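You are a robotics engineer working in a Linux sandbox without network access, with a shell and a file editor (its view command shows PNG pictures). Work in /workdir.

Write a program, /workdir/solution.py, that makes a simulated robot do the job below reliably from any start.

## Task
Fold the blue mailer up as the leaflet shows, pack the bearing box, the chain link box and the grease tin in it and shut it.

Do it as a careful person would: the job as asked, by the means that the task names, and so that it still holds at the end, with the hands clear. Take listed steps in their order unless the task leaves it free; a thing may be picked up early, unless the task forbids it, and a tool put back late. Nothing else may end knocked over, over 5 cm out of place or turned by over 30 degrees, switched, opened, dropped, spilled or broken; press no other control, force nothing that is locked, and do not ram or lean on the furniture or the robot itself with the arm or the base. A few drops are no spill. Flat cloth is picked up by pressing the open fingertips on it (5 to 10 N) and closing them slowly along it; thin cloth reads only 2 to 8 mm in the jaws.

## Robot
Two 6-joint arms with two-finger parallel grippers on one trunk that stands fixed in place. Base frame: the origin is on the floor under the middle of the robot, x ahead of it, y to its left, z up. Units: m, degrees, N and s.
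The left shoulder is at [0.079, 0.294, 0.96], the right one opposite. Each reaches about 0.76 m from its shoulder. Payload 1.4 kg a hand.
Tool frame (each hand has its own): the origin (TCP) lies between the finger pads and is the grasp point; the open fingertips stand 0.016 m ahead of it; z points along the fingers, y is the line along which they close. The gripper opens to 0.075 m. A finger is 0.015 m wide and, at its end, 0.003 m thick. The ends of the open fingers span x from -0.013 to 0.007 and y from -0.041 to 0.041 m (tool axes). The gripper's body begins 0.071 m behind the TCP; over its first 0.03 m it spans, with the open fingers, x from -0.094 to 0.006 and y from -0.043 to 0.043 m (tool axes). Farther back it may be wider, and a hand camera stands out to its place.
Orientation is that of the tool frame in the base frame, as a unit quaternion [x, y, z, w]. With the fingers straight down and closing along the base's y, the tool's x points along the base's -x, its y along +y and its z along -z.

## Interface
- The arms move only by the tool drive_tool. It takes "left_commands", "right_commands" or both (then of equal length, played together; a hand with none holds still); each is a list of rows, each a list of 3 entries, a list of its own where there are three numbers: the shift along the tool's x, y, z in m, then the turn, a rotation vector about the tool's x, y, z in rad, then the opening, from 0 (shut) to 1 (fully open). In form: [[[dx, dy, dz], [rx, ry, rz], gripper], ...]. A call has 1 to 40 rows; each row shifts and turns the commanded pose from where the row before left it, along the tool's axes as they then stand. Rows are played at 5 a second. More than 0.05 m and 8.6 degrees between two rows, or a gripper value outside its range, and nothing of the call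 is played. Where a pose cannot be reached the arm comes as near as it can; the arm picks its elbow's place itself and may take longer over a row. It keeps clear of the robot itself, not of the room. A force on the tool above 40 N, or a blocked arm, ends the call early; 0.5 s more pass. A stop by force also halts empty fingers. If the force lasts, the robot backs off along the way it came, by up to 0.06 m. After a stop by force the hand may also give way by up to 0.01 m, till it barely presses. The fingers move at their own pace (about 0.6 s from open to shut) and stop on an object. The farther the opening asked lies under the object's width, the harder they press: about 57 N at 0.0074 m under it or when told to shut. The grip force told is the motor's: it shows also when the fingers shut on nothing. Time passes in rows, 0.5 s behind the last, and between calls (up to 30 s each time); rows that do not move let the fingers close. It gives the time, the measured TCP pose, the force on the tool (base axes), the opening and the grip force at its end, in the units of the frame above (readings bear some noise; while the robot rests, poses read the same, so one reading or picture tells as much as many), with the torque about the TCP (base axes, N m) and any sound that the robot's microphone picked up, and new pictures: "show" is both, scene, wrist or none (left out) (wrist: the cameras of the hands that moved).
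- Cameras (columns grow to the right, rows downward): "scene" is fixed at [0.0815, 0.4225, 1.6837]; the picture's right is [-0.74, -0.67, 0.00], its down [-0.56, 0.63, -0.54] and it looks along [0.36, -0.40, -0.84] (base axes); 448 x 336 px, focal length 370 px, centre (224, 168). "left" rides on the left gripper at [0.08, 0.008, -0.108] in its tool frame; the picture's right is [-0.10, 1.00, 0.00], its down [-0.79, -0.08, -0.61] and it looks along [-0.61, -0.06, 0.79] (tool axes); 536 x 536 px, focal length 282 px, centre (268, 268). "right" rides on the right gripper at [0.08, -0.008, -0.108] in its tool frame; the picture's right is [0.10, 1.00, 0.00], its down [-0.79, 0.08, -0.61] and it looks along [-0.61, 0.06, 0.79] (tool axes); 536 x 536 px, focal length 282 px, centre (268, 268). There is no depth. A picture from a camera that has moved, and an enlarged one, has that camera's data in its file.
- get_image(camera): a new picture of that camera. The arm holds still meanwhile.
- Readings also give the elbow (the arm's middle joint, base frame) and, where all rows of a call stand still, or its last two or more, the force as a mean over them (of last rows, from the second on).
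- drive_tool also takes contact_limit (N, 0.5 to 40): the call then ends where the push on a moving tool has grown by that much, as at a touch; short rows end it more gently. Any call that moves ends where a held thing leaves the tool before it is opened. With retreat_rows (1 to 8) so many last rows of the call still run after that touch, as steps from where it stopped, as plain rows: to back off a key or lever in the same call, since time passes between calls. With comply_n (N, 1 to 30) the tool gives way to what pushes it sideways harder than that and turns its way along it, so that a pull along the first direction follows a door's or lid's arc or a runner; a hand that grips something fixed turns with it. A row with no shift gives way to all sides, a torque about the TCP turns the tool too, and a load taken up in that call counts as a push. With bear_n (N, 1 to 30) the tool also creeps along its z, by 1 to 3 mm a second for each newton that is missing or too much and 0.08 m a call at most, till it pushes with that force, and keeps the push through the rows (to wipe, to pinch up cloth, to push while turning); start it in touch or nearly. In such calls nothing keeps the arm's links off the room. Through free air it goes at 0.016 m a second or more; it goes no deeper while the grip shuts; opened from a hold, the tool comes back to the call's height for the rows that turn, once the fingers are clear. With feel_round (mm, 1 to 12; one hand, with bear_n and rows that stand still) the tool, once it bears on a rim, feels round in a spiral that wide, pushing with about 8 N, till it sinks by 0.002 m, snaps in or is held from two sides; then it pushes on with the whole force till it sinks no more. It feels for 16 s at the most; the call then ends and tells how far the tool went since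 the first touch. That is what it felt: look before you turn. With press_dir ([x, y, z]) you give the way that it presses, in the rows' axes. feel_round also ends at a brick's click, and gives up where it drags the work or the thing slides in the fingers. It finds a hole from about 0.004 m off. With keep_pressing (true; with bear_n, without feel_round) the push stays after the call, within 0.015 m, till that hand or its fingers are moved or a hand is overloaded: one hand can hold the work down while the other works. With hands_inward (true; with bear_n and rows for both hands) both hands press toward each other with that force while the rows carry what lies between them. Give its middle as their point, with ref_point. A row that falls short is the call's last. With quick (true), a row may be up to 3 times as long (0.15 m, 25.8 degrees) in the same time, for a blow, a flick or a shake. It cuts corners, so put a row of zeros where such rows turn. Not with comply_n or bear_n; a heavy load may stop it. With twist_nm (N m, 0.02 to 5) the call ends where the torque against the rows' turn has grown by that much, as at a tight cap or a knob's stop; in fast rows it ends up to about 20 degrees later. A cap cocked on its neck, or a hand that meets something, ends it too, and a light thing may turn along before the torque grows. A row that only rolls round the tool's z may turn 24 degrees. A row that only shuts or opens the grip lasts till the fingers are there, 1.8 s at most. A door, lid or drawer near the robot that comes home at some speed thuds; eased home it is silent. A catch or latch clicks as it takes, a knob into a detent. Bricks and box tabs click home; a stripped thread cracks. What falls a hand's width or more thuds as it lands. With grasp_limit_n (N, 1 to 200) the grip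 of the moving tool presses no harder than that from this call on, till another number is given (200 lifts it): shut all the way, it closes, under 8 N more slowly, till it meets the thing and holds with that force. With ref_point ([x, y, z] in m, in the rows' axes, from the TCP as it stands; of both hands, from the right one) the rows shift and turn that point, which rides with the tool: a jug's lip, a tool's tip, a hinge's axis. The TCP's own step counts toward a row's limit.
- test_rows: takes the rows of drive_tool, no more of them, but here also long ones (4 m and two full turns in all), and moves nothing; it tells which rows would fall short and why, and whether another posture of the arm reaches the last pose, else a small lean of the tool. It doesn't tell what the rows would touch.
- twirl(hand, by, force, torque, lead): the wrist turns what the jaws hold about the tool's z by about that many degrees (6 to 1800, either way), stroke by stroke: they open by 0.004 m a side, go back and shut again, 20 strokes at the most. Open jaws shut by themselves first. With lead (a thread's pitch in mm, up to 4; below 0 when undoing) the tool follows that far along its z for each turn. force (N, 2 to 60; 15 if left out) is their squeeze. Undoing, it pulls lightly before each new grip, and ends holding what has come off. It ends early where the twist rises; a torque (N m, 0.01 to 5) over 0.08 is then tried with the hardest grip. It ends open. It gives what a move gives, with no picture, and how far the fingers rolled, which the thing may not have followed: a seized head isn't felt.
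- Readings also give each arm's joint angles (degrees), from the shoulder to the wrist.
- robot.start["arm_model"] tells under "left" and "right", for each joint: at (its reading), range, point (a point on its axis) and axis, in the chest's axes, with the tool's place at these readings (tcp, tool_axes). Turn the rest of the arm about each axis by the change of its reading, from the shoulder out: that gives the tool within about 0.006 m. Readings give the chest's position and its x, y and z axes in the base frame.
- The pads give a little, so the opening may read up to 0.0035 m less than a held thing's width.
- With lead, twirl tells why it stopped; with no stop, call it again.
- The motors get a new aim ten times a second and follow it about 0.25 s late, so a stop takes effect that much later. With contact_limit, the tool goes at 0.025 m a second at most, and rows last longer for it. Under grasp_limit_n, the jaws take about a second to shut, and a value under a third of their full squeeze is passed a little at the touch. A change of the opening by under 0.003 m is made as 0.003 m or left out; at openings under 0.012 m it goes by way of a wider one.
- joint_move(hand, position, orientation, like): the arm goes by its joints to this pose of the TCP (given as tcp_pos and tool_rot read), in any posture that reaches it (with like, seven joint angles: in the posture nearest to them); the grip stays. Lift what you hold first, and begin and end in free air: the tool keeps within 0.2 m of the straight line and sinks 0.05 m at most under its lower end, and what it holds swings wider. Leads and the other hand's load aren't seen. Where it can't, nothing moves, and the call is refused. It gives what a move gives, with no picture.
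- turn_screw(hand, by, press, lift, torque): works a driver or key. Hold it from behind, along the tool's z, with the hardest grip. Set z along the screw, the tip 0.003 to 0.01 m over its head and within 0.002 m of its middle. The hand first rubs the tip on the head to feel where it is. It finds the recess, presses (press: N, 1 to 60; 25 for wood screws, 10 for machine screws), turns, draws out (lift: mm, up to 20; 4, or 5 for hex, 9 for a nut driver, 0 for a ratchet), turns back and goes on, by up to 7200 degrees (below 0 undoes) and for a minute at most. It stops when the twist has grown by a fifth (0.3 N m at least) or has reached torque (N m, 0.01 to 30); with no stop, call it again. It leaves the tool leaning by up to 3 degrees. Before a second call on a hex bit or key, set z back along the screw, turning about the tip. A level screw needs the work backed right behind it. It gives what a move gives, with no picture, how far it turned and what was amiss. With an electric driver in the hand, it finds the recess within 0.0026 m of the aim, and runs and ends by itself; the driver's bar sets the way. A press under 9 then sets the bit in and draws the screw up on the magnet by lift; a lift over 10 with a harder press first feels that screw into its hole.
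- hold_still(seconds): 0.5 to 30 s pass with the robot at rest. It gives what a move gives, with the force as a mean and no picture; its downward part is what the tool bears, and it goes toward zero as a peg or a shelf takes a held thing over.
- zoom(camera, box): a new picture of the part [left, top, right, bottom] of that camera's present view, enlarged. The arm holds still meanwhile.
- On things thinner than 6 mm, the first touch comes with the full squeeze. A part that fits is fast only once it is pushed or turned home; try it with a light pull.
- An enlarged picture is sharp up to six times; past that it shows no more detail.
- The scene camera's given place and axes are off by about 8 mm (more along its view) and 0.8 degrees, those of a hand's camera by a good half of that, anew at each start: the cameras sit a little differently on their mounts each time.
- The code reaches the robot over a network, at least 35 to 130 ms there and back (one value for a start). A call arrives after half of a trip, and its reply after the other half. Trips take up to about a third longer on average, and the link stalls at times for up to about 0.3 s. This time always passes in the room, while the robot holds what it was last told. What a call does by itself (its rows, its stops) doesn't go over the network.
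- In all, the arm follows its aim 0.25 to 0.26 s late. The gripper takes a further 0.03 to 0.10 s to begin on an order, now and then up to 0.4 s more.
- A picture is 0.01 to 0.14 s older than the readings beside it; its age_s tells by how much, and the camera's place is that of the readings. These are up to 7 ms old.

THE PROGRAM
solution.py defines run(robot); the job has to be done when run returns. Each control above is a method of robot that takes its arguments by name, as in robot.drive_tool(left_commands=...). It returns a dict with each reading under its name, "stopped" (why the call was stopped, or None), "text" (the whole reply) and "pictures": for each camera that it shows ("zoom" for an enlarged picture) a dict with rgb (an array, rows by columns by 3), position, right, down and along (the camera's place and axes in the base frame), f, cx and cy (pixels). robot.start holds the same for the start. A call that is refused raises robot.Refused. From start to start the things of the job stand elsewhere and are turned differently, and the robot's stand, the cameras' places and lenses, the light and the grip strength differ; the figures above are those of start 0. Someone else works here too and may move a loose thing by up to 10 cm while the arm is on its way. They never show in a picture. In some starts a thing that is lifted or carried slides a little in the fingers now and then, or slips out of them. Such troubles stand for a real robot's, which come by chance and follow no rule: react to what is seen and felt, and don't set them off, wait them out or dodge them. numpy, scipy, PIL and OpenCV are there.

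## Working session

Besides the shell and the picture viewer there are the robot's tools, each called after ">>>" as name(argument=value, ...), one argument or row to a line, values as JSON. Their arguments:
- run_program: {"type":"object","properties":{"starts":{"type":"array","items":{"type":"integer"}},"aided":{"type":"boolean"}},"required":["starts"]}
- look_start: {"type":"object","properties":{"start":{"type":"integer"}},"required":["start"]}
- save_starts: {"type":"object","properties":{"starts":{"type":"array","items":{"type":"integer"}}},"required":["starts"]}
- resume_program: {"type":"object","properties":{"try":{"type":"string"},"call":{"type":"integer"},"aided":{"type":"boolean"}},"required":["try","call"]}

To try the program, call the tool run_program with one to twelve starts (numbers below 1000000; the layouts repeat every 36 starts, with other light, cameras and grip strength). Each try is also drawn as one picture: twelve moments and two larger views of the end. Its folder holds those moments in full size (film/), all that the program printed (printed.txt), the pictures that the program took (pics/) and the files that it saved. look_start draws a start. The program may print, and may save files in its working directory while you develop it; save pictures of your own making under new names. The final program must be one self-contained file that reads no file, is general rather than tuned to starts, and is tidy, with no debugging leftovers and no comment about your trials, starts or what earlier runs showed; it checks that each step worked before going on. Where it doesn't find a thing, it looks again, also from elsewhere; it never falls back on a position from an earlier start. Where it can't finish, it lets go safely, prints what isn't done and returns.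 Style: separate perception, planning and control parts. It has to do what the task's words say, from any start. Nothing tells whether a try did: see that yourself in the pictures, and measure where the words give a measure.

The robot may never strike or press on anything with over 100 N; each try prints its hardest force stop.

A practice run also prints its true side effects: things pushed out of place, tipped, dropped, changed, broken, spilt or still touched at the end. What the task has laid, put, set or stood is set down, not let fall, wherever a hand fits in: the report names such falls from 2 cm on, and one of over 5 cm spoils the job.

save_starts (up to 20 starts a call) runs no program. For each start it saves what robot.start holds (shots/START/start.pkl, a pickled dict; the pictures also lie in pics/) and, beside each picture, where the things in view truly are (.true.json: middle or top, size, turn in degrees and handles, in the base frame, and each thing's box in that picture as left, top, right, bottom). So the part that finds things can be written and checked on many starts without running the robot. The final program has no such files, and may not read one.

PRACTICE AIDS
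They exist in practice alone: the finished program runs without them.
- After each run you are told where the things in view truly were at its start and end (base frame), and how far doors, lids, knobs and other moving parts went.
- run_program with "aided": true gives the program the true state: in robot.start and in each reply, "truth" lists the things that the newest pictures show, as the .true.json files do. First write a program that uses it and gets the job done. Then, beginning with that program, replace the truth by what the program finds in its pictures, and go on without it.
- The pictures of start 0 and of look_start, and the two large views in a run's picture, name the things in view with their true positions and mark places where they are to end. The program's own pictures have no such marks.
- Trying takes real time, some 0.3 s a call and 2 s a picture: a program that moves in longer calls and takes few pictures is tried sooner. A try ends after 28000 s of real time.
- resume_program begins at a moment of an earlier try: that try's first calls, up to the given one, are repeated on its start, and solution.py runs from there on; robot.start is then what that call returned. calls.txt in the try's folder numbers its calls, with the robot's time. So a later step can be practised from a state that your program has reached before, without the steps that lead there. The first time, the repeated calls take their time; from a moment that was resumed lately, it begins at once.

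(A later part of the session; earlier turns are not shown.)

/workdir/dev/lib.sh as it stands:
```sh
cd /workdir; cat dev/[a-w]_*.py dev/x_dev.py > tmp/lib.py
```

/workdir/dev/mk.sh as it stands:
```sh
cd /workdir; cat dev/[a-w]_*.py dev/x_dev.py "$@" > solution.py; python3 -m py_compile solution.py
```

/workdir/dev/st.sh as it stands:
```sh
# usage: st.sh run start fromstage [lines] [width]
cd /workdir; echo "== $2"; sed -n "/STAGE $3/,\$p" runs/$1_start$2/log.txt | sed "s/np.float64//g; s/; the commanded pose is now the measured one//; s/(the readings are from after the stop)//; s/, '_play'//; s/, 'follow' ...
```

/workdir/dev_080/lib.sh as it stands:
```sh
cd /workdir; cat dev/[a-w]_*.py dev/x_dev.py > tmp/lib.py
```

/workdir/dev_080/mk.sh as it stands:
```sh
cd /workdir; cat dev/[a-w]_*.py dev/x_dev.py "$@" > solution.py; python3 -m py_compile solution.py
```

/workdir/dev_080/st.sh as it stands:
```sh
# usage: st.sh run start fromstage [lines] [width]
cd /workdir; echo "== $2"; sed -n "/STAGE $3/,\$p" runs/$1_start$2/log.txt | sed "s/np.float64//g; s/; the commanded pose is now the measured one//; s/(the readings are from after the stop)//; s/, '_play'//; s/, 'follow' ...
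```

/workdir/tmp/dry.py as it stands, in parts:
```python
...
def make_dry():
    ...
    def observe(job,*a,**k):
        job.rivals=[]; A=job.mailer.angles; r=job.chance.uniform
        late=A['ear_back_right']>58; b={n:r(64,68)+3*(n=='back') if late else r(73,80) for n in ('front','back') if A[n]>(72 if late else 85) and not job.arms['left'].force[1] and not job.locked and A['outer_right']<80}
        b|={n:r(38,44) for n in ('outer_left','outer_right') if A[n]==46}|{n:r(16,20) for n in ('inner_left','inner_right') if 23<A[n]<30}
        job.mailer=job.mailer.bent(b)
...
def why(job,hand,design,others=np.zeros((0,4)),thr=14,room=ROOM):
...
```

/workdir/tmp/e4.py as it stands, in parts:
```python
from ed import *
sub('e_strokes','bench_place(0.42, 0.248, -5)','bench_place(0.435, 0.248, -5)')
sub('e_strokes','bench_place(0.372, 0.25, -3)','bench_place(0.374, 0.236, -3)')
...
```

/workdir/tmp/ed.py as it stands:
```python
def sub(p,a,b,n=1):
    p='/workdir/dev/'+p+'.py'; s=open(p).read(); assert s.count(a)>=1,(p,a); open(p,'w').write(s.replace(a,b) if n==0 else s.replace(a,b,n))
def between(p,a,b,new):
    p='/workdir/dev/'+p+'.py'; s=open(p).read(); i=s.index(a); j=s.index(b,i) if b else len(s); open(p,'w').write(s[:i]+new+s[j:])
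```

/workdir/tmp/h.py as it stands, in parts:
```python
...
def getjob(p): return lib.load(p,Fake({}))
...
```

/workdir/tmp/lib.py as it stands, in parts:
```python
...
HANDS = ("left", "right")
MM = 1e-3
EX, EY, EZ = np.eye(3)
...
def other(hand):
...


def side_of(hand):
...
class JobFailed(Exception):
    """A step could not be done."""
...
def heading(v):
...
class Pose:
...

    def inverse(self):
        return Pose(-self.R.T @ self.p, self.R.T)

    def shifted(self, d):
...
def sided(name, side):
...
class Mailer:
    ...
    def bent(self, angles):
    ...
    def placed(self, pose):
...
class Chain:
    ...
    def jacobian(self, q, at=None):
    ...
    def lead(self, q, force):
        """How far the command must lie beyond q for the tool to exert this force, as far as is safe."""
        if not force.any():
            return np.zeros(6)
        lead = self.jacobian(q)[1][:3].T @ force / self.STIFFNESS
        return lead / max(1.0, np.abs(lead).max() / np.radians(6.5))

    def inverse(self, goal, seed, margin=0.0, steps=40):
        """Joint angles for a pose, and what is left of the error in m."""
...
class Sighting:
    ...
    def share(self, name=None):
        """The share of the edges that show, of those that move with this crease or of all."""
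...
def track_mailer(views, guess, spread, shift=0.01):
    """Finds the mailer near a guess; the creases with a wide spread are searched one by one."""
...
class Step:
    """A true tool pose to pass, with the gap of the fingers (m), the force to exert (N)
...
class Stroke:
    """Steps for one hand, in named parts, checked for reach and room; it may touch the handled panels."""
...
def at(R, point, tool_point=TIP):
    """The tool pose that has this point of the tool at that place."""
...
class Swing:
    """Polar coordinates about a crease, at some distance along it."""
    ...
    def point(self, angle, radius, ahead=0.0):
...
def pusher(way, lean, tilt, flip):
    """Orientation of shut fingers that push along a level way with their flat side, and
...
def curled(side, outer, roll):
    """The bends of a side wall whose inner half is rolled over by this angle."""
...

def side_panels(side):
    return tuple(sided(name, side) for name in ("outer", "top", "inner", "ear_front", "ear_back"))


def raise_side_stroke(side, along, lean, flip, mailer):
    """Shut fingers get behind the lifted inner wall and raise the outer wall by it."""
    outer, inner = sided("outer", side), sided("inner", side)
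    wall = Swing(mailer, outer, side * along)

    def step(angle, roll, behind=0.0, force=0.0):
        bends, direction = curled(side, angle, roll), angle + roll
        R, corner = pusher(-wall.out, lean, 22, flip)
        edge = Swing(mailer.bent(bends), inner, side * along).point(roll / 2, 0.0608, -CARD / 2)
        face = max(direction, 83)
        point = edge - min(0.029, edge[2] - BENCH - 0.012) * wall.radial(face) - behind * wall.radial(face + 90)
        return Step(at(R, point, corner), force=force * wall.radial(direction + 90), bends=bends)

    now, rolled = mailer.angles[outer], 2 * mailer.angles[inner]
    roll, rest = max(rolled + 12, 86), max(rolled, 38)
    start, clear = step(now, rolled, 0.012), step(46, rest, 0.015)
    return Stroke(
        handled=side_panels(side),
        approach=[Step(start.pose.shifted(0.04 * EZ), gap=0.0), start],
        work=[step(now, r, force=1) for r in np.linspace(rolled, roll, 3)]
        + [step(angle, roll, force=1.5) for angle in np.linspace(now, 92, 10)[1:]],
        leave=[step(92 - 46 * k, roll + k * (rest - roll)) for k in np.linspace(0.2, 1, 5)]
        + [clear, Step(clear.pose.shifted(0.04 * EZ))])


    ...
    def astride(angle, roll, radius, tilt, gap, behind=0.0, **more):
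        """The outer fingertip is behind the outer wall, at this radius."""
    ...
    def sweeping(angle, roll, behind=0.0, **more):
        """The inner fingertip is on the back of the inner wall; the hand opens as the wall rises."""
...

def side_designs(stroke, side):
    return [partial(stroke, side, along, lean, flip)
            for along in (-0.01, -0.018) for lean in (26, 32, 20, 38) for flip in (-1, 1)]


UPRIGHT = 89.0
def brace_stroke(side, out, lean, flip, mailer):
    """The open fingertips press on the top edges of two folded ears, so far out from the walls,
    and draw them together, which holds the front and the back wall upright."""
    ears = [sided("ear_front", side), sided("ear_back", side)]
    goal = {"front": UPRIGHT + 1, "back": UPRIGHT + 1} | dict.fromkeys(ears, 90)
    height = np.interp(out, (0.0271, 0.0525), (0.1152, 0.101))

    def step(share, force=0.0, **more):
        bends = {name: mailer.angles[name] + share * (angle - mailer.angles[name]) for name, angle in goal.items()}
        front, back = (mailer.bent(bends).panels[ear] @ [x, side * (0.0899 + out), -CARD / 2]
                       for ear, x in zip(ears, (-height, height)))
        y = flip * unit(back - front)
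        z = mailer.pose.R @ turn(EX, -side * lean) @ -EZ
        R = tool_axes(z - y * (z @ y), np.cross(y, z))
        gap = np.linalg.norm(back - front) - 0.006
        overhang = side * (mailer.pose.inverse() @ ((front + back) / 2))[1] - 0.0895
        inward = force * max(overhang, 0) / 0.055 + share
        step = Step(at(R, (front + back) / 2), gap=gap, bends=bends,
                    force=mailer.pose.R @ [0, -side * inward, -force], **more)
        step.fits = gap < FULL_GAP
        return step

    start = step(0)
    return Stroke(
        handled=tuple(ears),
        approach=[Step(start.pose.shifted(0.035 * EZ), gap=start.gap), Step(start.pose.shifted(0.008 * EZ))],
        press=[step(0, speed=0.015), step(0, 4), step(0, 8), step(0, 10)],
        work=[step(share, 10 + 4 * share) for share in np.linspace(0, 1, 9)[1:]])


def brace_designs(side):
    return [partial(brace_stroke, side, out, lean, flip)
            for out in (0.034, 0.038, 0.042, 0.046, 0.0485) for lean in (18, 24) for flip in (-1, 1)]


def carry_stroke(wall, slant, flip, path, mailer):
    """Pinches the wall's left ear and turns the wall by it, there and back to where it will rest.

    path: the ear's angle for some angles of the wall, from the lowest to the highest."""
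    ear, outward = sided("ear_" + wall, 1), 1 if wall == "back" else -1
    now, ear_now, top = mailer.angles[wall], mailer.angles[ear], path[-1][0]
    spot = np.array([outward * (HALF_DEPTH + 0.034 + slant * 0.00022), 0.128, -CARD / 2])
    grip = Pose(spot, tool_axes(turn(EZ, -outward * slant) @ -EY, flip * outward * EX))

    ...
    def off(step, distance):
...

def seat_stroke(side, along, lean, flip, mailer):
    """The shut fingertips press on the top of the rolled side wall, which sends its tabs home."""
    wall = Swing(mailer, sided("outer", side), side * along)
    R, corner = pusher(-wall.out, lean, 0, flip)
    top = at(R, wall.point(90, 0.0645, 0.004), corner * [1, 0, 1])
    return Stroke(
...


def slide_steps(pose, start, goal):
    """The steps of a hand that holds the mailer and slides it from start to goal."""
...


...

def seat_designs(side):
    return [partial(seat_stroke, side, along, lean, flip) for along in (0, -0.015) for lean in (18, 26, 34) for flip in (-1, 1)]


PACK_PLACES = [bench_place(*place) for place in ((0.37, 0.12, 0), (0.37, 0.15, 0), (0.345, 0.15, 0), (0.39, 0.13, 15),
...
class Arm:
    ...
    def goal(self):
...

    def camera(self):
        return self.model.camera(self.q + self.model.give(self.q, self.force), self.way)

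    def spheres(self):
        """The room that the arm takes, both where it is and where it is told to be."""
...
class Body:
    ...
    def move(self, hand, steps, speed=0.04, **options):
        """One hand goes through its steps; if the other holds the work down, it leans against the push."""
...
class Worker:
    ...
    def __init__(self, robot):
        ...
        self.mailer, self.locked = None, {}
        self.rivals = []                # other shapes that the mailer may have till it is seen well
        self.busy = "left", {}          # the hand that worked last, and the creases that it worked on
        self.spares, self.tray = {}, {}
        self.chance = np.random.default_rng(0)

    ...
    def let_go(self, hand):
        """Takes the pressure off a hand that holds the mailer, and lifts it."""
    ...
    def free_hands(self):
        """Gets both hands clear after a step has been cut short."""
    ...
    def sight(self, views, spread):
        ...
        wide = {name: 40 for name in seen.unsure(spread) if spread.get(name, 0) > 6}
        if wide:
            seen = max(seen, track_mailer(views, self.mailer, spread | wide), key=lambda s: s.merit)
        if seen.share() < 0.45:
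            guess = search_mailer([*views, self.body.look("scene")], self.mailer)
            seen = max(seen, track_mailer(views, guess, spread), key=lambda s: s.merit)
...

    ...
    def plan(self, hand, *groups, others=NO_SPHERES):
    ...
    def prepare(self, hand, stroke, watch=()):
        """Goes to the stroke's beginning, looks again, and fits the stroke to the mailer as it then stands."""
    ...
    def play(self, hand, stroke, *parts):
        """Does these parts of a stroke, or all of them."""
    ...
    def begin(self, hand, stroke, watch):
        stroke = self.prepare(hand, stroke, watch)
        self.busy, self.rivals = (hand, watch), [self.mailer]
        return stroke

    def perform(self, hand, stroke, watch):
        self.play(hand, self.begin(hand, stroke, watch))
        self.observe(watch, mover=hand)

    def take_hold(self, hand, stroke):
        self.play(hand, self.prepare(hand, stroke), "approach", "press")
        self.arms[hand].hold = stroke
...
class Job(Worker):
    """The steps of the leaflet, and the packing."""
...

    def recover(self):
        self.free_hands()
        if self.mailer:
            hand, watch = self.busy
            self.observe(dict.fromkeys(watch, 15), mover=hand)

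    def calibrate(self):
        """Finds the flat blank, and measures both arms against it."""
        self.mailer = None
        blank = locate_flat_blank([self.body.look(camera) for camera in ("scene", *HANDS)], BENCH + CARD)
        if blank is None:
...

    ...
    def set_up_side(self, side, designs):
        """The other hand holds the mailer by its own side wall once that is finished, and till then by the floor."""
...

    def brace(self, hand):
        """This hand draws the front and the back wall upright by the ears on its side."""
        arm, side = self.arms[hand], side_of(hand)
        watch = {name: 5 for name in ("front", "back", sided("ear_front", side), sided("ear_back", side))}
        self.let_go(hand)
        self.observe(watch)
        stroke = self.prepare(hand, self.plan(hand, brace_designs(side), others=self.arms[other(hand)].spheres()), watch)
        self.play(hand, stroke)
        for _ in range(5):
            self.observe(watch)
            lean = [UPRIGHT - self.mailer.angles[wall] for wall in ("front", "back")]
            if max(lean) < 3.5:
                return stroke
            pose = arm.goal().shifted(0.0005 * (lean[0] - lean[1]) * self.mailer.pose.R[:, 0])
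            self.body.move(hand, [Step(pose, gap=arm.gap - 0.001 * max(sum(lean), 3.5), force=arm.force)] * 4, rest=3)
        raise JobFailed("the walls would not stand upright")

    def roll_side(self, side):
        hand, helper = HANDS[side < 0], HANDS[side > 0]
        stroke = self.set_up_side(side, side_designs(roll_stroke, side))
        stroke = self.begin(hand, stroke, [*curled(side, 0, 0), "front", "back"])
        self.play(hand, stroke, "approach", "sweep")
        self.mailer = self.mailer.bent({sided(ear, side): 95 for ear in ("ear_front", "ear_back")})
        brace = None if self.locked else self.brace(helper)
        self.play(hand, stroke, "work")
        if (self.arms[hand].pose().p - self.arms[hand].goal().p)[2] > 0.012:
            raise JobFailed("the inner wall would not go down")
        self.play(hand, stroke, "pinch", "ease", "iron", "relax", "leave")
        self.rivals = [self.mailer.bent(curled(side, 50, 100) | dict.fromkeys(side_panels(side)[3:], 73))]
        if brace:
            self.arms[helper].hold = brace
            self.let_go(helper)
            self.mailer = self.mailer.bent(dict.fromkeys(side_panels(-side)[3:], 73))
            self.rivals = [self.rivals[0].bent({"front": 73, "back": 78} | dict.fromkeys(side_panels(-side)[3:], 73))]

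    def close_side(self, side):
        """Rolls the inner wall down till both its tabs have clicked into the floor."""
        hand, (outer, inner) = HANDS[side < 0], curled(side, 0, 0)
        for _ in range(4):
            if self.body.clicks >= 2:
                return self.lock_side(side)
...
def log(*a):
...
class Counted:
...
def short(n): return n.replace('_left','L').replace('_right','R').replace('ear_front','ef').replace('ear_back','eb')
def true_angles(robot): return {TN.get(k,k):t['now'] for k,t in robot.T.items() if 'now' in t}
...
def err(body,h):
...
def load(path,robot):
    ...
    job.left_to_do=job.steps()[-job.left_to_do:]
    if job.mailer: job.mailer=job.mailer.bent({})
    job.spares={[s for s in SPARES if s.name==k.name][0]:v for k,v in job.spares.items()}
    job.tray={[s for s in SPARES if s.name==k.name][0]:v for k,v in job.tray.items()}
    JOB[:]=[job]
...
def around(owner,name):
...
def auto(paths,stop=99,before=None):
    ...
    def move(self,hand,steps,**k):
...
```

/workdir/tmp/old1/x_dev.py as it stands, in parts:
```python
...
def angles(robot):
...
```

```bash
cd /workdir/tmp; cat > e6.py <<'E'
from ed import *
between('c_arm','''        lead = self.jacobian(q)[1][:3].T @ force / self.STIFFNESS''','''    def inverse(''','''        jac = self.jacobian(q)[1]
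        lead = jac[:3].T @ force / self.STIFFNESS
        shift, tilt = np.linalg.norm((jac @ lead).reshape(2, 3), axis=1)
        return lead / max(1.0, np.abs(lead).max() / np.radians(9), shift / 0.085, tilt / np.radians(14.5))

''')
between('e_strokes','''    now, rolled = mailer.angles[outer], 2 * mailer.angles[inner]
    if rolled > 72:''','def side_designs','''    def upright(rows):
        return [astride(90, max(roll, r), radius * MM, tilt, gap * MM, force=-down * EZ - inward * wall.out, speed=0.02)
                for r, radius, tilt, gap, down, inward in rows]

    now, rolled = mailer.angles[outer], 2 * mailer.angles[inner]
    if rolled > 72:
        roll, tilt = rolled + 10, np.clip(90 - now, 20, 48)
        approach = [astride(now, rolled, radius, tilt, 0.04, 0.006) for radius in (0.09, 0.052)]
        sweep = [astride(now + k * (90 - now), roll, 0.052, tilt + k * (20 - tilt), 0.04, force=-1.5 * wall.out)
                 for k in np.linspace(0, 1, 7)] + upright([(0, 44, 12, 40, 2.5, 0)])
    else:
        roll, start = 90, sweeping(now, rolled, 0.014)
        approach = [Step(start.pose.shifted(0.02 * (wall.out + EZ)), gap=start.gap), start]
        sweep = [sweeping(now, (rolled + roll) / 2)]
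        sweep += [sweeping(angle, roll, force=-1.5 * wall.out) for angle in np.linspace(now, 90, 7)]
        sweep += upright([(0, 50, 35, 44, 2, 0), (0, 50, 28, 41, 2, 0)])
    crimp = upright([(90, 54, 36, 26, 2, 1), (90, 58.5, 38, 17, 3, 1.5)] + [(90, 60, 38, 12.3, 4, 1.5)] * 3
                    + [(r, radius, tilt, 12.3, down, 1.5) for r, radius, tilt, down in
                       ((100, 60, 34, 7), (120, 59, 24, 11), (140, 57, 12, 14), (150, 55, 4, 14), (150, 54, 3, 5))])
    pinched, ironed = (astride(90, 180, radius, 0, 0.01) for radius in (0.027, 0.01))
    stroke = Stroke(
        handled=side_panels(side), approach=approach, sweep=sweep, crimp=crimp,
        lower=upright([(150, 47, 2, 19, 2.5, 0), (158, 27, 0, 24, 2, 0)]),
        pinch=[pinched] + [Step(pinched.pose, gap=0.0)] * 12,
        ease=[Step(pinched.pose)] * 6,
        iron=[Step(pinched.pose, force=-force * EZ) for force in (4, 8, 12, 15)]
        + [Step(ironed.pose, force=-17 * EZ, speed=0.008)] * 2,
        relax=[Step(ironed.pose, force=-force * EZ) for force in (12, 6, 2)],
        leave=[Step(ironed.pose, gap=gap * MM) for gap in (13, 13, 13, 18, 24, 30, 30)]
        + [Step(ironed.pose.shifted(0.075 * EZ), bends=ironed.bends)])
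    stroke.grips = {"crimp": 50, "pinch": 50, "ease": 12, "iron": 12, "relax": 12}
    return stroke


''')
between('e_strokes','def brace_designs','def carry_stroke','''def brace_plans(side):
    """The nearer to the ears' tips the fingers press, the sooner they slip off."""
    return [[partial(brace_stroke, side, out, lean, flip) for lean in (18, 24) for flip in (-1, 1)]
            for out in (0.034, 0.038, 0.041, 0.044)]


''')
between('e_strokes','def seat_stroke(','def slide_steps','''def seat_stroke(side, along, lean, tilt, flip, mailer):
    """The shut fingertips press on the top of the rolled side wall, which sends its tabs home."""
    wall = Swing(mailer, sided("outer", side), side * along)
    R, corner = pusher(-wall.out, lean, tilt, flip)
    top = at(R, wall.point(90, 0.0645, 0.004), corner * [1, -tilt / 20, 1])
    return Stroke(
        handled=side_panels(side),
        approach=[Step(top.shifted(0.025 * EZ), gap=0.0), Step(top.shifted(0.008 * EZ))],
        work=[Step(top, speed=0.02)] + [Step(top, force=-force * EZ) for force in (4, 8, 12, 16, 20, 20, 20)],
        leave=[Step(top, force=-10 * EZ), Step(top), Step(top.shifted(0.025 * EZ))])


''')
between('e_strokes','def seat_designs(',None,'''def seat_designs(side):
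    return [partial(seat_stroke, side, along, lean, tilt, flip)
            for tilt in (0, 10, 20) for along in (-0.005, -0.018) for lean in (18, 26, 34) for flip in (-1, 1)]
''')
sub('g_job','''        if wide:
            seen = max(seen, track_mailer(views, self.mailer, spread | wide), key=lambda s: s.merit)
''','''        if wide:
            widely = track_mailer(views, self.mailer, spread | wide)
            seen = widely if widely.merit > seen.merit and widely.share() > seen.share() else seen
''')
sub('g_job','''        self.rivals = []                # other shapes that the mailer may have till it is seen well
''','''        self.rivals = []                # other shapes that the mailer may have till it is seen well
        self.resting = None             # the shape that it should spring to if it were let go
''')
sub('g_job','''        self.busy, self.rivals = (hand, watch), [self.mailer]
''','''        self.busy, self.rivals, self.resting = (hand, watch), [self.mailer], self.mailer
''')
sub('g_job','''        self.observe(watch, mover=hand)

    def take_hold''','''        self.observe(watch, mover=hand)
        self.resting = None

    def take_hold''')
between('g_job','''    def recover(self):''','''    def calibrate''','''    def recover(self):
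        if self.resting:
            self.mailer, self.rivals = self.resting.placed(self.mailer.pose), [self.mailer]
        self.free_hands()
        if self.mailer:
            hand, watch = self.busy
            self.observe(dict.fromkeys(watch, 12), mover=hand)
        self.resting = None

''')
between('g_job','    def brace(self, hand):',None,'''    def brace(self, hand):
        """This hand draws the front and the back wall upright by the ears on its side."""
        arm, side = self.arms[hand], side_of(hand)
        watch = dict.fromkeys(("front", "back", *ears_of(side)), 5)
        self.let_go(hand)
        self.rivals = []
        self.observe(watch)
        stroke = self.prepare(hand, self.plan(hand, *brace_plans(side), others=self.arms[other(hand)].spheres()), watch)
        self.play(hand, stroke)
        self.resting = self.resting.bent({"front": 73, "back": 78})
        for _ in range(5):
            if arm.sunk() > 0.009:
                raise JobFailed("the fingers have slipped off the ears")
            self.observe(watch)
            lean = [UPRIGHT - self.mailer.angles[wall] for wall in ("front", "back")]
            if max(lean) < 3.5:
                return stroke
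            pose = arm.goal().shifted(0.0005 * (lean[0] - lean[1]) * self.mailer.pose.R[:, 0])
            gap = min(arm.gap, self.body.gap(hand)) - 0.001 * np.clip(sum(lean), 3.5, 8)
            self.body.move(hand, [Step(pose, gap=gap, force=arm.force)] * 4, rest=3)
        raise JobFailed("the walls would not stand upright")

    def roll_side(self, side):
        hand, helper = HANDS[side < 0], HANDS[side > 0]
        stroke = self.set_up_side(side, side_designs(roll_stroke, side))
        stroke = self.begin(hand, stroke, [*curled(side, 0, 0), "front", "back", *ears_of(1), *ears_of(-1)])
        self.play(hand, stroke, "approach", "sweep")
        self.mailer = self.mailer.bent(dict.fromkeys(ears_of(side), 95))
        brace = None if self.locked else self.brace(helper)
        self.play(hand, stroke, "crimp", "lower")
        self.resting = self.resting.bent(curled(side, 53, 104) | dict.fromkeys(ears_of(side), 77))
        if self.arms[hand].sunk() < -0.012:
            raise JobFailed("the inner wall would not go down")
        self.play(hand, stroke, "pinch", "ease", "iron", "relax", "leave")
        if brace:
            self.arms[helper].hold = brace
            self.let_go(helper)
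            self.mailer = self.mailer.bent(dict.fromkeys(ears_of(-side), 73))
        self.rivals = [self.resting.placed(self.mailer.pose)]

    def close_side(self, side):
        """Rolls the inner wall down till both its tabs have clicked into the floor."""
        hand, (outer, inner) = HANDS[side < 0], curled(side, 0, 0)
        for _ in range(5):
            if self.body.clicks >= 2:
                return self.lock_side(side)
            if self.mailer.angles[outer] < 78:
                self.roll_side(side)
            else:
                self.play(hand, self.prepare(hand, self.plan(hand, seat_designs(side), others=self.arms[other(hand)].spheres())))
                self.rivals = [self.resting.placed(self.mailer.pose)] if self.resting else []
            if self.body.clicks < 2:
                self.observe(dict.fromkeys((outer, inner, "front", "back"), 6), mover=hand)
        raise JobFailed(f"the tabs of the {inner} wall would not click home")

    def lock_side(self, side):
        self.locked |= curled(side, 90, 180) | dict.fromkeys(ears_of(side), 90)
        self.mailer, self.rivals, self.resting = self.mailer.bent(self.locked), [], None
        self.observe(dict.fromkeys(ears_of(-side), 6))
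        self.body.clicks = 0
''')
sub('e_strokes','''def side_panels(side):
    return tuple(sided(name, side) for name in ("outer", "top", "inner", "ear_front", "ear_back"))
''','''def ears_of(side):
    return sided("ear_front", side), sided("ear_back", side)


def side_panels(side):
    return tuple(sided(name, side) for name in ("outer", "top", "inner")) + ears_of(side)
''')
sub('e_strokes','''    ears = [sided("ear_front", side), sided("ear_back", side)]
''','''    ears = ears_of(side)
''')
sub('e_strokes','handled=tuple(ears),','handled=ears,')
sub('f_ctl','''    def camera(self):''','''    def sunk(self):
        """How far the hand is below its goal."""
        return self.goal().p[2] - self.pose().p[2]

    def camera(self):''')
sub('x_dev',"    if job.mailer: job.mailer=job.mailer.bent({})\n","    if job.mailer: job.mailer=job.mailer.bent({})\n    job.__dict__.setdefault('resting',None)\n")
E
python3 e6.py; sed -i "s/else r(73,80) for n in/else r(73,75.5) for n in/" dry.py; sh ../dev/lib.sh; cat > q6.py <<'E'
from dry import *
make_dry()
for p in ('080_start6/s09','082_start3/s09'):
    job=getjob(p); M=job.mailer
    print(p,M.pose.p,heading(M.pose.R[:,0]),{short(n):round(v) for n,v in job.mailer.angles.items() if abs(v)>3})
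    for side,hand in ((-1,'right'),(1,'left')):
        job.mailer=M
        for d in side_designs(roll_stroke,side)[0:6:2]: why(job,hand,d,thr=9)
        job.mailer=M.bent(curled(side,53,104))
        for d in side_designs(roll_stroke,side)[0:6:2]: why(job,hand,d,thr=9)
        job.mailer=M.bent(curled(side,88,178)|{'front':86,'back':86}); job.plan(hand,seat_designs(side))
    job.mailer=M; w=job.plan('right',side_designs(roll_stroke,-1)); job.mailer=M.bent(curled(-1,90,90))
    for g in brace_plans(1):
        for d in g[1::2]: why(job,'left',d,others=w.spheres[len(w.parts['approach'])+len(w.parts['sweep'])-1],thr=9)
E
python3 q6.py | cut -c1-200
```

```text
080_start6/s09 [0.3731 0.2315 0.743 ] -4.297610529144159 {'front': 66, 'back': 68, 'ebL': 71, 'efL': 71, 'outerL': 34, 'innerL': 22, 'ebR': 73, 'efR': 75, 'outerR': 41, 'innerR': 20}
roll -1 -0.01 26 -1 | 
roll -1 -0.01 32 -1 | crimp6:body=5 crimp7:body=2 crimp8:body=6 iron3:body=4 iron4:body=3 relax0:body=8
roll -1 -0.01 20 -1 | leave7:j2=7
roll -1 -0.01 26 -1 | 
roll -1 -0.01 32 -1 | crimp6:body=5 crimp7:body=2 crimp8:body=6 iron3:body=4 iron4:body=3 relax0:body=8
roll -1 -0.01 20 -1 | leave7:j2=7
plan R seat -1 -0.005 26 0 -1 m14 
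roll 1 -0.01 26 -1 | 
roll 1 -0.01 32 -1 | crimp8:body=4 iron2:body=7 iron3:body=-2 iron4:body=-8
roll 1 -0.01 20 -1 | 
roll 1 -0.01 26 -1 | 
roll 1 -0.01 32 -1 | crimp8:body=4 iron2:body=7 iron3:body=-2 iron4:body=-8
roll 1 -0.01 20 -1 | 
plan L seat 1 -0.005 18 0 -1 m14 
plan R roll -1 -0.01 26 -1 m13 
brace 1 0.034 18 1 | press0:unfit work6:tucklink0=5 work7:tucklink0=-1
brace 1 0.034 24 1 | press0:unfit
brace 1 0.038 18 1 | press0:unfit work6:tucklink0=4 work7:tucklink0=-2
brace 1 0.038 24 1 | press0:unfit
brace 1 0.041 18 1 | work6:tucklink0=3 work7:tucklink0=-3
brace 1 0.041 24 1 | 
brace 1 0.044 18 1 | work6:tucklink0=3 work7:tucklink0=-3
brace 1 0.044 24 1 | 
082_start3/s09 [0.3782 0.2352 0.743 ] -4.682434757903931 {'front': 67, 'back': 70, 'ebL': 69, 'efL': 72, 'outerL': 41, 'innerL': 23, 'ebR': 72, 'efR': 76, 'outerR': 46, 'innerR': 21}
roll -1 -0.01 26 -1 | 
roll -1 -0.01 32 -1 | 
roll -1 -0.01 20 -1 | lower1:j2=8 leave7:IK[57, 70, 25, 74, 106, 63]
roll -1 -0.01 26 -1 | 
roll -1 -0.01 32 -1 | 
roll -1 -0.01 20 -1 | lower1:j2=8 leave7:IK[57, 70, 25, 74, 106, 63]
plan R seat -1 -0.005 34 0 -1 m16 
roll 1 -0.01 26 -1 | 
roll 1 -0.01 32 -1 | iron3:body=6 iron4:body=3
roll 1 -0.01 20 -1 | 
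roll 1 -0.01 26 -1 | 
roll 1 -0.01 32 -1 | iron3:body=6 iron4:body=3
roll 1 -0.01 20 -1 | 
plan L seat 1 -0.005 18 0 -1 m14 
plan R roll -1 -0.01 26 -1 m13 
brace 1 0.034 18 1 | press0:unfit work6:tucklink0=8 work7:tucklink0=2
brace 1 0.034 24 1 | press0:unfit
brace 1 0.038 18 1 | press0:unfit work6:tucklink0=7 work7:tucklink0=1
brace 1 0.038 24 1 | press0:unfit
brace 1 0.041 18 1 | work6:tucklink0=6 work7:tucklink0=1
brace 1 0.041 24 1 | 
brace 1 0.044 18 1 | work6:tucklink0=6 work7:tucklink0=0
brace 1 0.044 24 1 | 
```

```bash
cd /workdir; cat > dev/z1.py <<'E'
@around(Worker,'play')
def _(plain,job,hand,stroke,*parts):
    if stroke.design.func.__name__ not in ('roll_stroke','seat_stroke','brace_stroke'): return plain(job,hand,stroke,*parts)
    s=stroke.design.args[0]
    def tell(name):
        T=true_angles(job.body.robot); job.body.robot.A|=T
        log('     >',name,err(job.body,hand),'gap %.1f'%(job.body.gap(hand)*1e3),*['%.0f'%T.get(n,-99) for n in (sided('outer',s),sided('top',s),sided('inner',s))])
    for name in parts or stroke.parts:
        if name=='crimp' and CHUNK:
            st=stroke.parts[name]
            for a,b in ((0,2),(2,5),(5,6),(6,7),(7,8),(8,9),(9,10)):
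                job.body.move(hand,st[a:b],grasp_limit_n=50); tell(name+str(b))
        else: plain(job,hand,stroke,name); tell(name)
CHUNK=True
Job.TRIES=2
run=auto(['080_start6/s09','080_start9/s09','082_start3/s09','080_start7/s07'],stop=11)
E
sh dev/mk.sh dev/z1.py
```

```text
(no output)
```

>>> resume_program(
  try="080_start6",
  call=321,
  aided=true,
)

```text
start 6: the program ran to its end; ended at 944 s after 68 calls; force stops 0; side effects: spares mailer right inner is still touched; picture: runs/083_start6/film.png
truly, at the start (base frame, m): blue mailer middle [0.473, 0.274, 0.741], turned -62.0 degrees; bearing box middle [0.553, -0.098, 0.752], turned -95.0 degrees; blue mailer inside top [0.477, 0.276, 0.743], turned -62.0 degrees; chain link box middle [0.48, -0.086, 0.752], turned -102.0 degrees; grease tin middle [0.409, -0.074, 0.753], turned -99.0 degrees; blue mailer front wall middle [0.396, 0.232, 0.741], turned to 0.0 degrees (shut 90.0, open 0.0); blue mailer left front ear middle [0.343, 0.334, 0.741], turned to -0.0 degrees (shut 90.0, open 0.0); blue mailer right front ear middle [0.452, 0.132, 0.741], turned to -0.0 degrees (shut 90.0, open 0.0); blue mailer left outer wall middle [0.414, 0.384, 0.741], turned to -0.0 degrees (shut 90.0, open 0.0); blue mailer left wall top middle [0.398, 0.415, 0.741], turned to 0.0 degrees (shut 90.0, open 0.0); blue mailer left inner wall middle [0.381, 0.445, 0.741], turned to 0.0 degrees (shut 90.0, open 0.0); blue mailer right outer wall middle [0.533, 0.164, 0.741], turned to -0.0 degrees (shut 90.0, open 0.0); blue mailer back wall middle [0.551, 0.316, 0.741], turned to -0.0 degrees (shut 90.0, open 0.0); blue mailer left back ear middle [0.495, 0.416, 0.741], turned to 0.0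 degrees (shut 90.0, open 0.0); blue mailer right wall top middle [0.549, 0.133, 0.741], turned to 0.0 degrees (shut 90.0, open 0.0); blue mailer right inner wall middle [0.566, 0.103, 0.741], turned to 0.0 degrees (shut 90.0, open 0.0)
truly, at the end (base frame, m): blue mailer middle [0.372, 0.238, 0.741], turned -95.0 degrees; bearing box middle [0.552, -0.099, 0.752], turned -95.0 degrees; blue mailer inside top [0.376, 0.238, 0.743], turned -95.0 degrees; chain link box middle [0.479, -0.088, 0.752], turned -102.0 degrees; grease tin middle [0.408, -0.077, 0.753], turned -99.0 degrees; blue mailer right wall top middle [0.365, 0.146, 0.808], turned to 25.5 degrees (shut 90.0, open 0.0); blue mailer right inner wall middle [0.367, 0.178, 0.808], turned to 70.4 degrees (shut 90.0, open 0.0); blue mailer left front ear middle [0.331, 0.346, 0.777], turned to 55.7 degrees (shut 90.0, open 0.0); blue mailer right outer wall middle [0.365, 0.145, 0.773], turned to 89.8 degrees (shut 90.0, open 0.0); blue mailer left outer wall middle [0.382, 0.36, 0.755], turned to 24.3 degrees (shut 90.0, open 0.0); blue mailer right front ear middle [0.319, 0.152, 0.779], turned to 90.8 degrees (shut 90.0, open 0.0); blue mailer left back ear middle [0.416, 0.333, 0.774], turned to 71.3 degrees (shut 90.0, open 0.0); blue mailer right back ear middle [0.4, 0.145, 0.774], turned to 89.5 degrees (shut 90.0, open 0.0); blue mailer left wall top middle [0.384, 0.39, 0.771], turned to 36.8 degrees (shut 90.0, open 0.0); blue mailer left inner wall middle [0.385, 0.403, 0.802], turned to 7.1 degrees (shut 90.0, open 0.0); blue mailer right lid wing middle [0.435, 0.127, 0.859], turned to -1.0 degrees (shut 90.0, open 0.0)
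truly, parts that move: blue mailer front wall turns from 90 (shut) to 0 (open) degrees: 0 at the start, 0 to 73.8 on the way, 67.8 at the end; blue mailer left front ear turns from 90 (shut) to 0 (open) degrees: -0 at the start, -0 to 86.4 on the way, 55.7 at the end; blue mailer right front ear turns from 90 (shut) to 0 (open) degrees: -0 at the start, -0 to 103.4 on the way, 90.8 at the end; blue mailer left outer wall turns from 90 (shut) to 0 (open) degrees: -0 at the start, -0 to 32.9 on the way, 24.3 at the end; blue mailer left wall top turns from 90 (shut) to 0 (open) degrees: 0 at the start, 0 to 37.3 on the way, 36.8 at the end; blue mailer left inner wall turns from 90 (shut) to 0 (open) degrees: 0 at the start, 0 to 7.3 on the way, 7.1 at the end; blue mailer right outer wall turns from 90 (shut) to 0 (open) degrees: -0 at the start, -0 to 95.5 on the way, 89.8 at the end; blue mailer back wall turns from 90 (shut) to 0 (open) degrees: -0 at the start, -0 to 78.9 on the way, 72.5 at the end
```

```bash
cd /workdir; sh dev/st.sh 083 6 s09 130 150 | grep -v "^      #.*R=\|^plan . press"
```

```text
== 6
STAGE s09 roll in the right side wall #321 t748
plan R roll -1 -0.01 26 -1 m13 
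      #322 M=[0.373, 0.234, 0.741] -4 t0
  see#325 [0.373 0.229] -4 s0.81/217 innerL=21(7) innerR=20(29) 
  see#329 [0.376 0.233] -4 s0.95/230 innerL=21(7) innerR=19(29) 
     > approach err [2 1 1] F [-2 -3  0] gap 20.5 41 11 29
     > sweep err [8 0 3] F [-1 -4  2] gap 41.8 96 25 59
  see#335 [0.373 0.231] -4 s0.81/373 front=65 back=69 ebL=71 efL=72 innerL=21(7) ebR=95(105) efR=96(103) innerR=43(60) 
plan L NONE brace_stroke 
plan L NONE brace_stroke 
plan L NONE brace_stroke 
plan L brace 1 0.044 24 1 m13 
  see#337 [0.372 0.23 ] -4 s0.88/255 innerL=22(7) ebR=95(105) efR=96(103) innerR=44(60) 
     > approach err [-2  1 -1] F [1 0 1] gap 68.9 33 37 7
     > press err [ 0 -1  0] F [ 2  2 14] gap 68.6 33 37 7
     > work err [0 4 2] F [ 2  2 12] gap 20.5 33 37 7
  see#342 [0.373 0.232] -4 s0.88/336 front=86(65) back=84(69) ebL=86(84) efL=91(85) innerL=23(7) ebR=95(90) efR=96(90) innerR=47(68) [efL, floor]
  see#345 [0.372 0.232] -4 s0.90/331 front=89(65) back=85(69) ebL=85(83) efL=91(86) innerL=23(7) ebR=95(90) efR=96(90) innerR=48(68) [efL, floor]
      #346 ebL=71 efL=73 M=[0.369, 0.234, 0.741] -2 t0
FAIL the fingers have slipped off the ears [work, attempt, close_side, roll_side, brace]
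free_hands #346
  see#356 [0.364 0.253] -7 s0.72/250 front=74 back=80 ebL=71 efL=71 innerL=23(7) ebR=71(79) efR=72(75) outerR=41(53) innerR=19(39) [front, ebR, efR, o
  see#356 [0.364 0.253] -7 s0.72/251 front=74 back=80 ebL=71 efL=71 innerL=23(7) ebR=93(79) efR=94(75) outerR=90(53) innerR=48(39) [front, ebR, efR, o
  see#356 [0.364 0.253] -7 s0.70/261 front=74 back=80 ebL=70 efL=71 innerL=23(7) ebR=108(79) efR=74 outerR=41(53) innerR=19(39) [front, ebR, efR, oute
  see#358 [0.366 0.252] -7 s0.83/542 front=73 back=79 ebL=71 efL=71 innerL=23(7) ebR=79 efR=75 outerR=52 innerR=26(39) 
  see#358 [0.365 0.253] -7 s0.76/543 front=73 back=79 ebL=71 efL=70 innerL=23(7) ebR=97(79) efR=75 outerR=91(53) innerR=71(39) [ebR, efR, outerR, inne
  see#358 [0.366 0.253] -7 s0.83/541 front=73 back=79 ebL=71 efL=71 innerL=23(7) ebR=79 efR=75 outerR=52 innerR=27(39) 
plan R NONE roll_stroke 
plan R roll -1 -0.01 26 -1 m14 
drag [0.374 0.236] -3 press right [-0.008 -0.055 0  ] (28, -25, 45) m12 press left [0  0.055 0  ] (40, -50, 45) m4
  see#362 [0.365 0.253] -7 s0.86/336 innerL=23(7) innerR=25(39) 
      #363 efL=67
  see#367 [0.375 0.235] -5 s0.82/183 efL=71(56) innerL=24(7) ebR=79(76) innerR=25(39) [floor]
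      #368 efL=55 front=70
  see#370 [0.375 0.235] -4 s0.84/175 efL=71(55) innerL=24(7) ebR=79(76) innerR=26(39) [floor]
plan R roll -1 -0.01 26 -1 m13 
  see#375 [0.373 0.235] -4 s0.82/179 efL=71(56) innerL=24(7) ebR=79(76) innerR=27(39) 
      #376 back=76
  see#379 [0.373 0.237] -4 s0.95/175 efL=71(56) innerL=24(7) ebR=79(75) innerR=26(39) 
     > approach err [ 1  0 -1] F [-1 -3  0] gap 23.0 50 13 39
     > sweep err [ 3 -2  1] F [-3 -3  2] gap 40.0 90 25 69
  see#384 [0.372 0.234] -4 s0.87/387 front=68 back=72 ebL=70 efL=71(56) innerL=24(7) ebR=96(90) innerR=47(70) [efL]
plan L NONE brace_stroke 
plan L NONE brace_stroke 
plan L brace 1 0.041 24 1 m11 
  see#386 [0.371 0.234] -4 s0.78/295 efL=69(56) innerL=22(7) ebR=96(90) innerR=49(70) 
     > approach err [0 0 0] F [1 0 1] gap 69.7 30 37 7
      #388 ebL=77 efL=50 outerL=19
     > press err [-14  -4  -6] F [-2  1  9] gap 69.4 19 37 7
      #389 ebL=71 efL=56 outerL=24
     > work err [-13  -4 -15] F [0 0 2] gap 25.1 24 37 7
FAIL the fingers have slipped off the ears [work, attempt, close_side, roll_side, brace]
EXC JobFailed(the fingers have slipped off the ears) [(work, 2458), (attempt, 2467), (close_side, 2598), (roll_side, 2579), (brace, 2563)]
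```

```bash
cd /workdir; for d in runs/0[5-8]*; do [ -f $d/log.txt ] && s=$(grep "^      #" $d/log.txt | grep -o " back=[0-9]*" | tr -d ' ' | sed 's/back=//' | head -14 | tr '\n' ' ') && [ -n "$s" ] && echo "${d#runs/}: $s"; done | awk '{m=0; for(i=2;i<=NF;i++) if($i>m) m=$i; if(m>110) print}' | cut -c1-100; grep -o "back wall turns[^;]*" -h runs/*/*.txt 2>/dev/null | sort | uniq -c | head; ls runs/083_start6
```

```text
051_start9: 55 25 22 82 38 34 44 131 148 87 68 
080_start13: 78 35 32 41 131 90 82 76 72 69 
080_start2: 78 35 42 131 88 80 75 71 68 
080_start9: 78 35 32 41 130 148 91 83 80 76 73 68 
calls.txt
film
film.png
log.txt
pics
printed.txt
s09.pkl
see325.pkl
see329.pkl
see335.pkl
see337.pkl
see342.pkl
see345.pkl
see356.pkl
see358.pkl
see362.pkl
see367.pkl
see370.pkl
see375.pkl
see379.pkl
see384.pkl
see386.pkl
solution.py
```

```bash
cd /workdir; ls; wc -l dev/*.py; cat dev/z1.py; cat dev/mk.sh dev/st.sh
```

```text
__pycache__
dev
dev_080
pics
runs
shots
solution.py
start0
tmp
   122 dev/a_base.py
   190 dev/b_model.py
    26 dev/b_spares.py
   148 dev/c_arm.py
   404 dev/d_see.py
    82 dev/d_spares.py
   272 dev/e_plan.py
   541 dev/e_strokes.py
    45 dev/e_tpack.py
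   111 dev/e_ulid.py
   210 dev/f_ctl.py
   459 dev/g_job.py
   118 dev/g_kpack.py
    55 dev/g_llid.py
    11 dev/mont.py
   149 dev/x_dev.py
    16 dev/z1.py
  2959 total
@around(Worker,'play')
def _(plain,job,hand,stroke,*parts):
    if stroke.design.func.__name__ not in ('roll_stroke','seat_stroke','brace_stroke'): return plain(job,hand,stroke,*parts)
    s=stroke.design.args[0]
    def tell(name):
        T=true_angles(job.body.robot); job.body.robot.A|=T
        log('     >',name,err(job.body,hand),'gap %.1f'%(job.body.gap(hand)*1e3),*['%.0f'%T.get(n,-99) for n in (sided('outer',s),sided('top',s),sided('inner',s))])
    for name in parts or stroke.parts:
        if name=='crimp' and CHUNK:
            st=stroke.parts[name]
            for a,b in ((0,2),(2,5),(5,6),(6,7),(7,8),(8,9),(9,10)):
                job.body.move(hand,st[a:b],grasp_limit_n=50); tell(name+str(b))
        else: plain(job,hand,stroke,name); tell(name)
CHUNK=True
Job.TRIES=2
run=auto(['080_start6/s09','080_start9/s09','082_start3/s09','080_start7/s07'],stop=11)
cd /workdir; cat dev/[a-w]_*.py dev/x_dev.py "$@" > solution.py; python3 -m py_compile solution.py
# usage: st.sh run start fromstage [lines] [width]
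cd /workdir; echo "== $2"; sed -n "/STAGE $3/,\$p" runs/$1_start$2/log.txt | sed "s/np.float64//g; s/; the commanded pose is now the measured one//; s/(the readings are from after the stop)//; s/, '_play'//; s/, 'follow'//; s/'//g" | grep -v '^   STOP\|^  *SOUND.*thud$' | head -${4:-60} | cut -c1-${5:-140}
```

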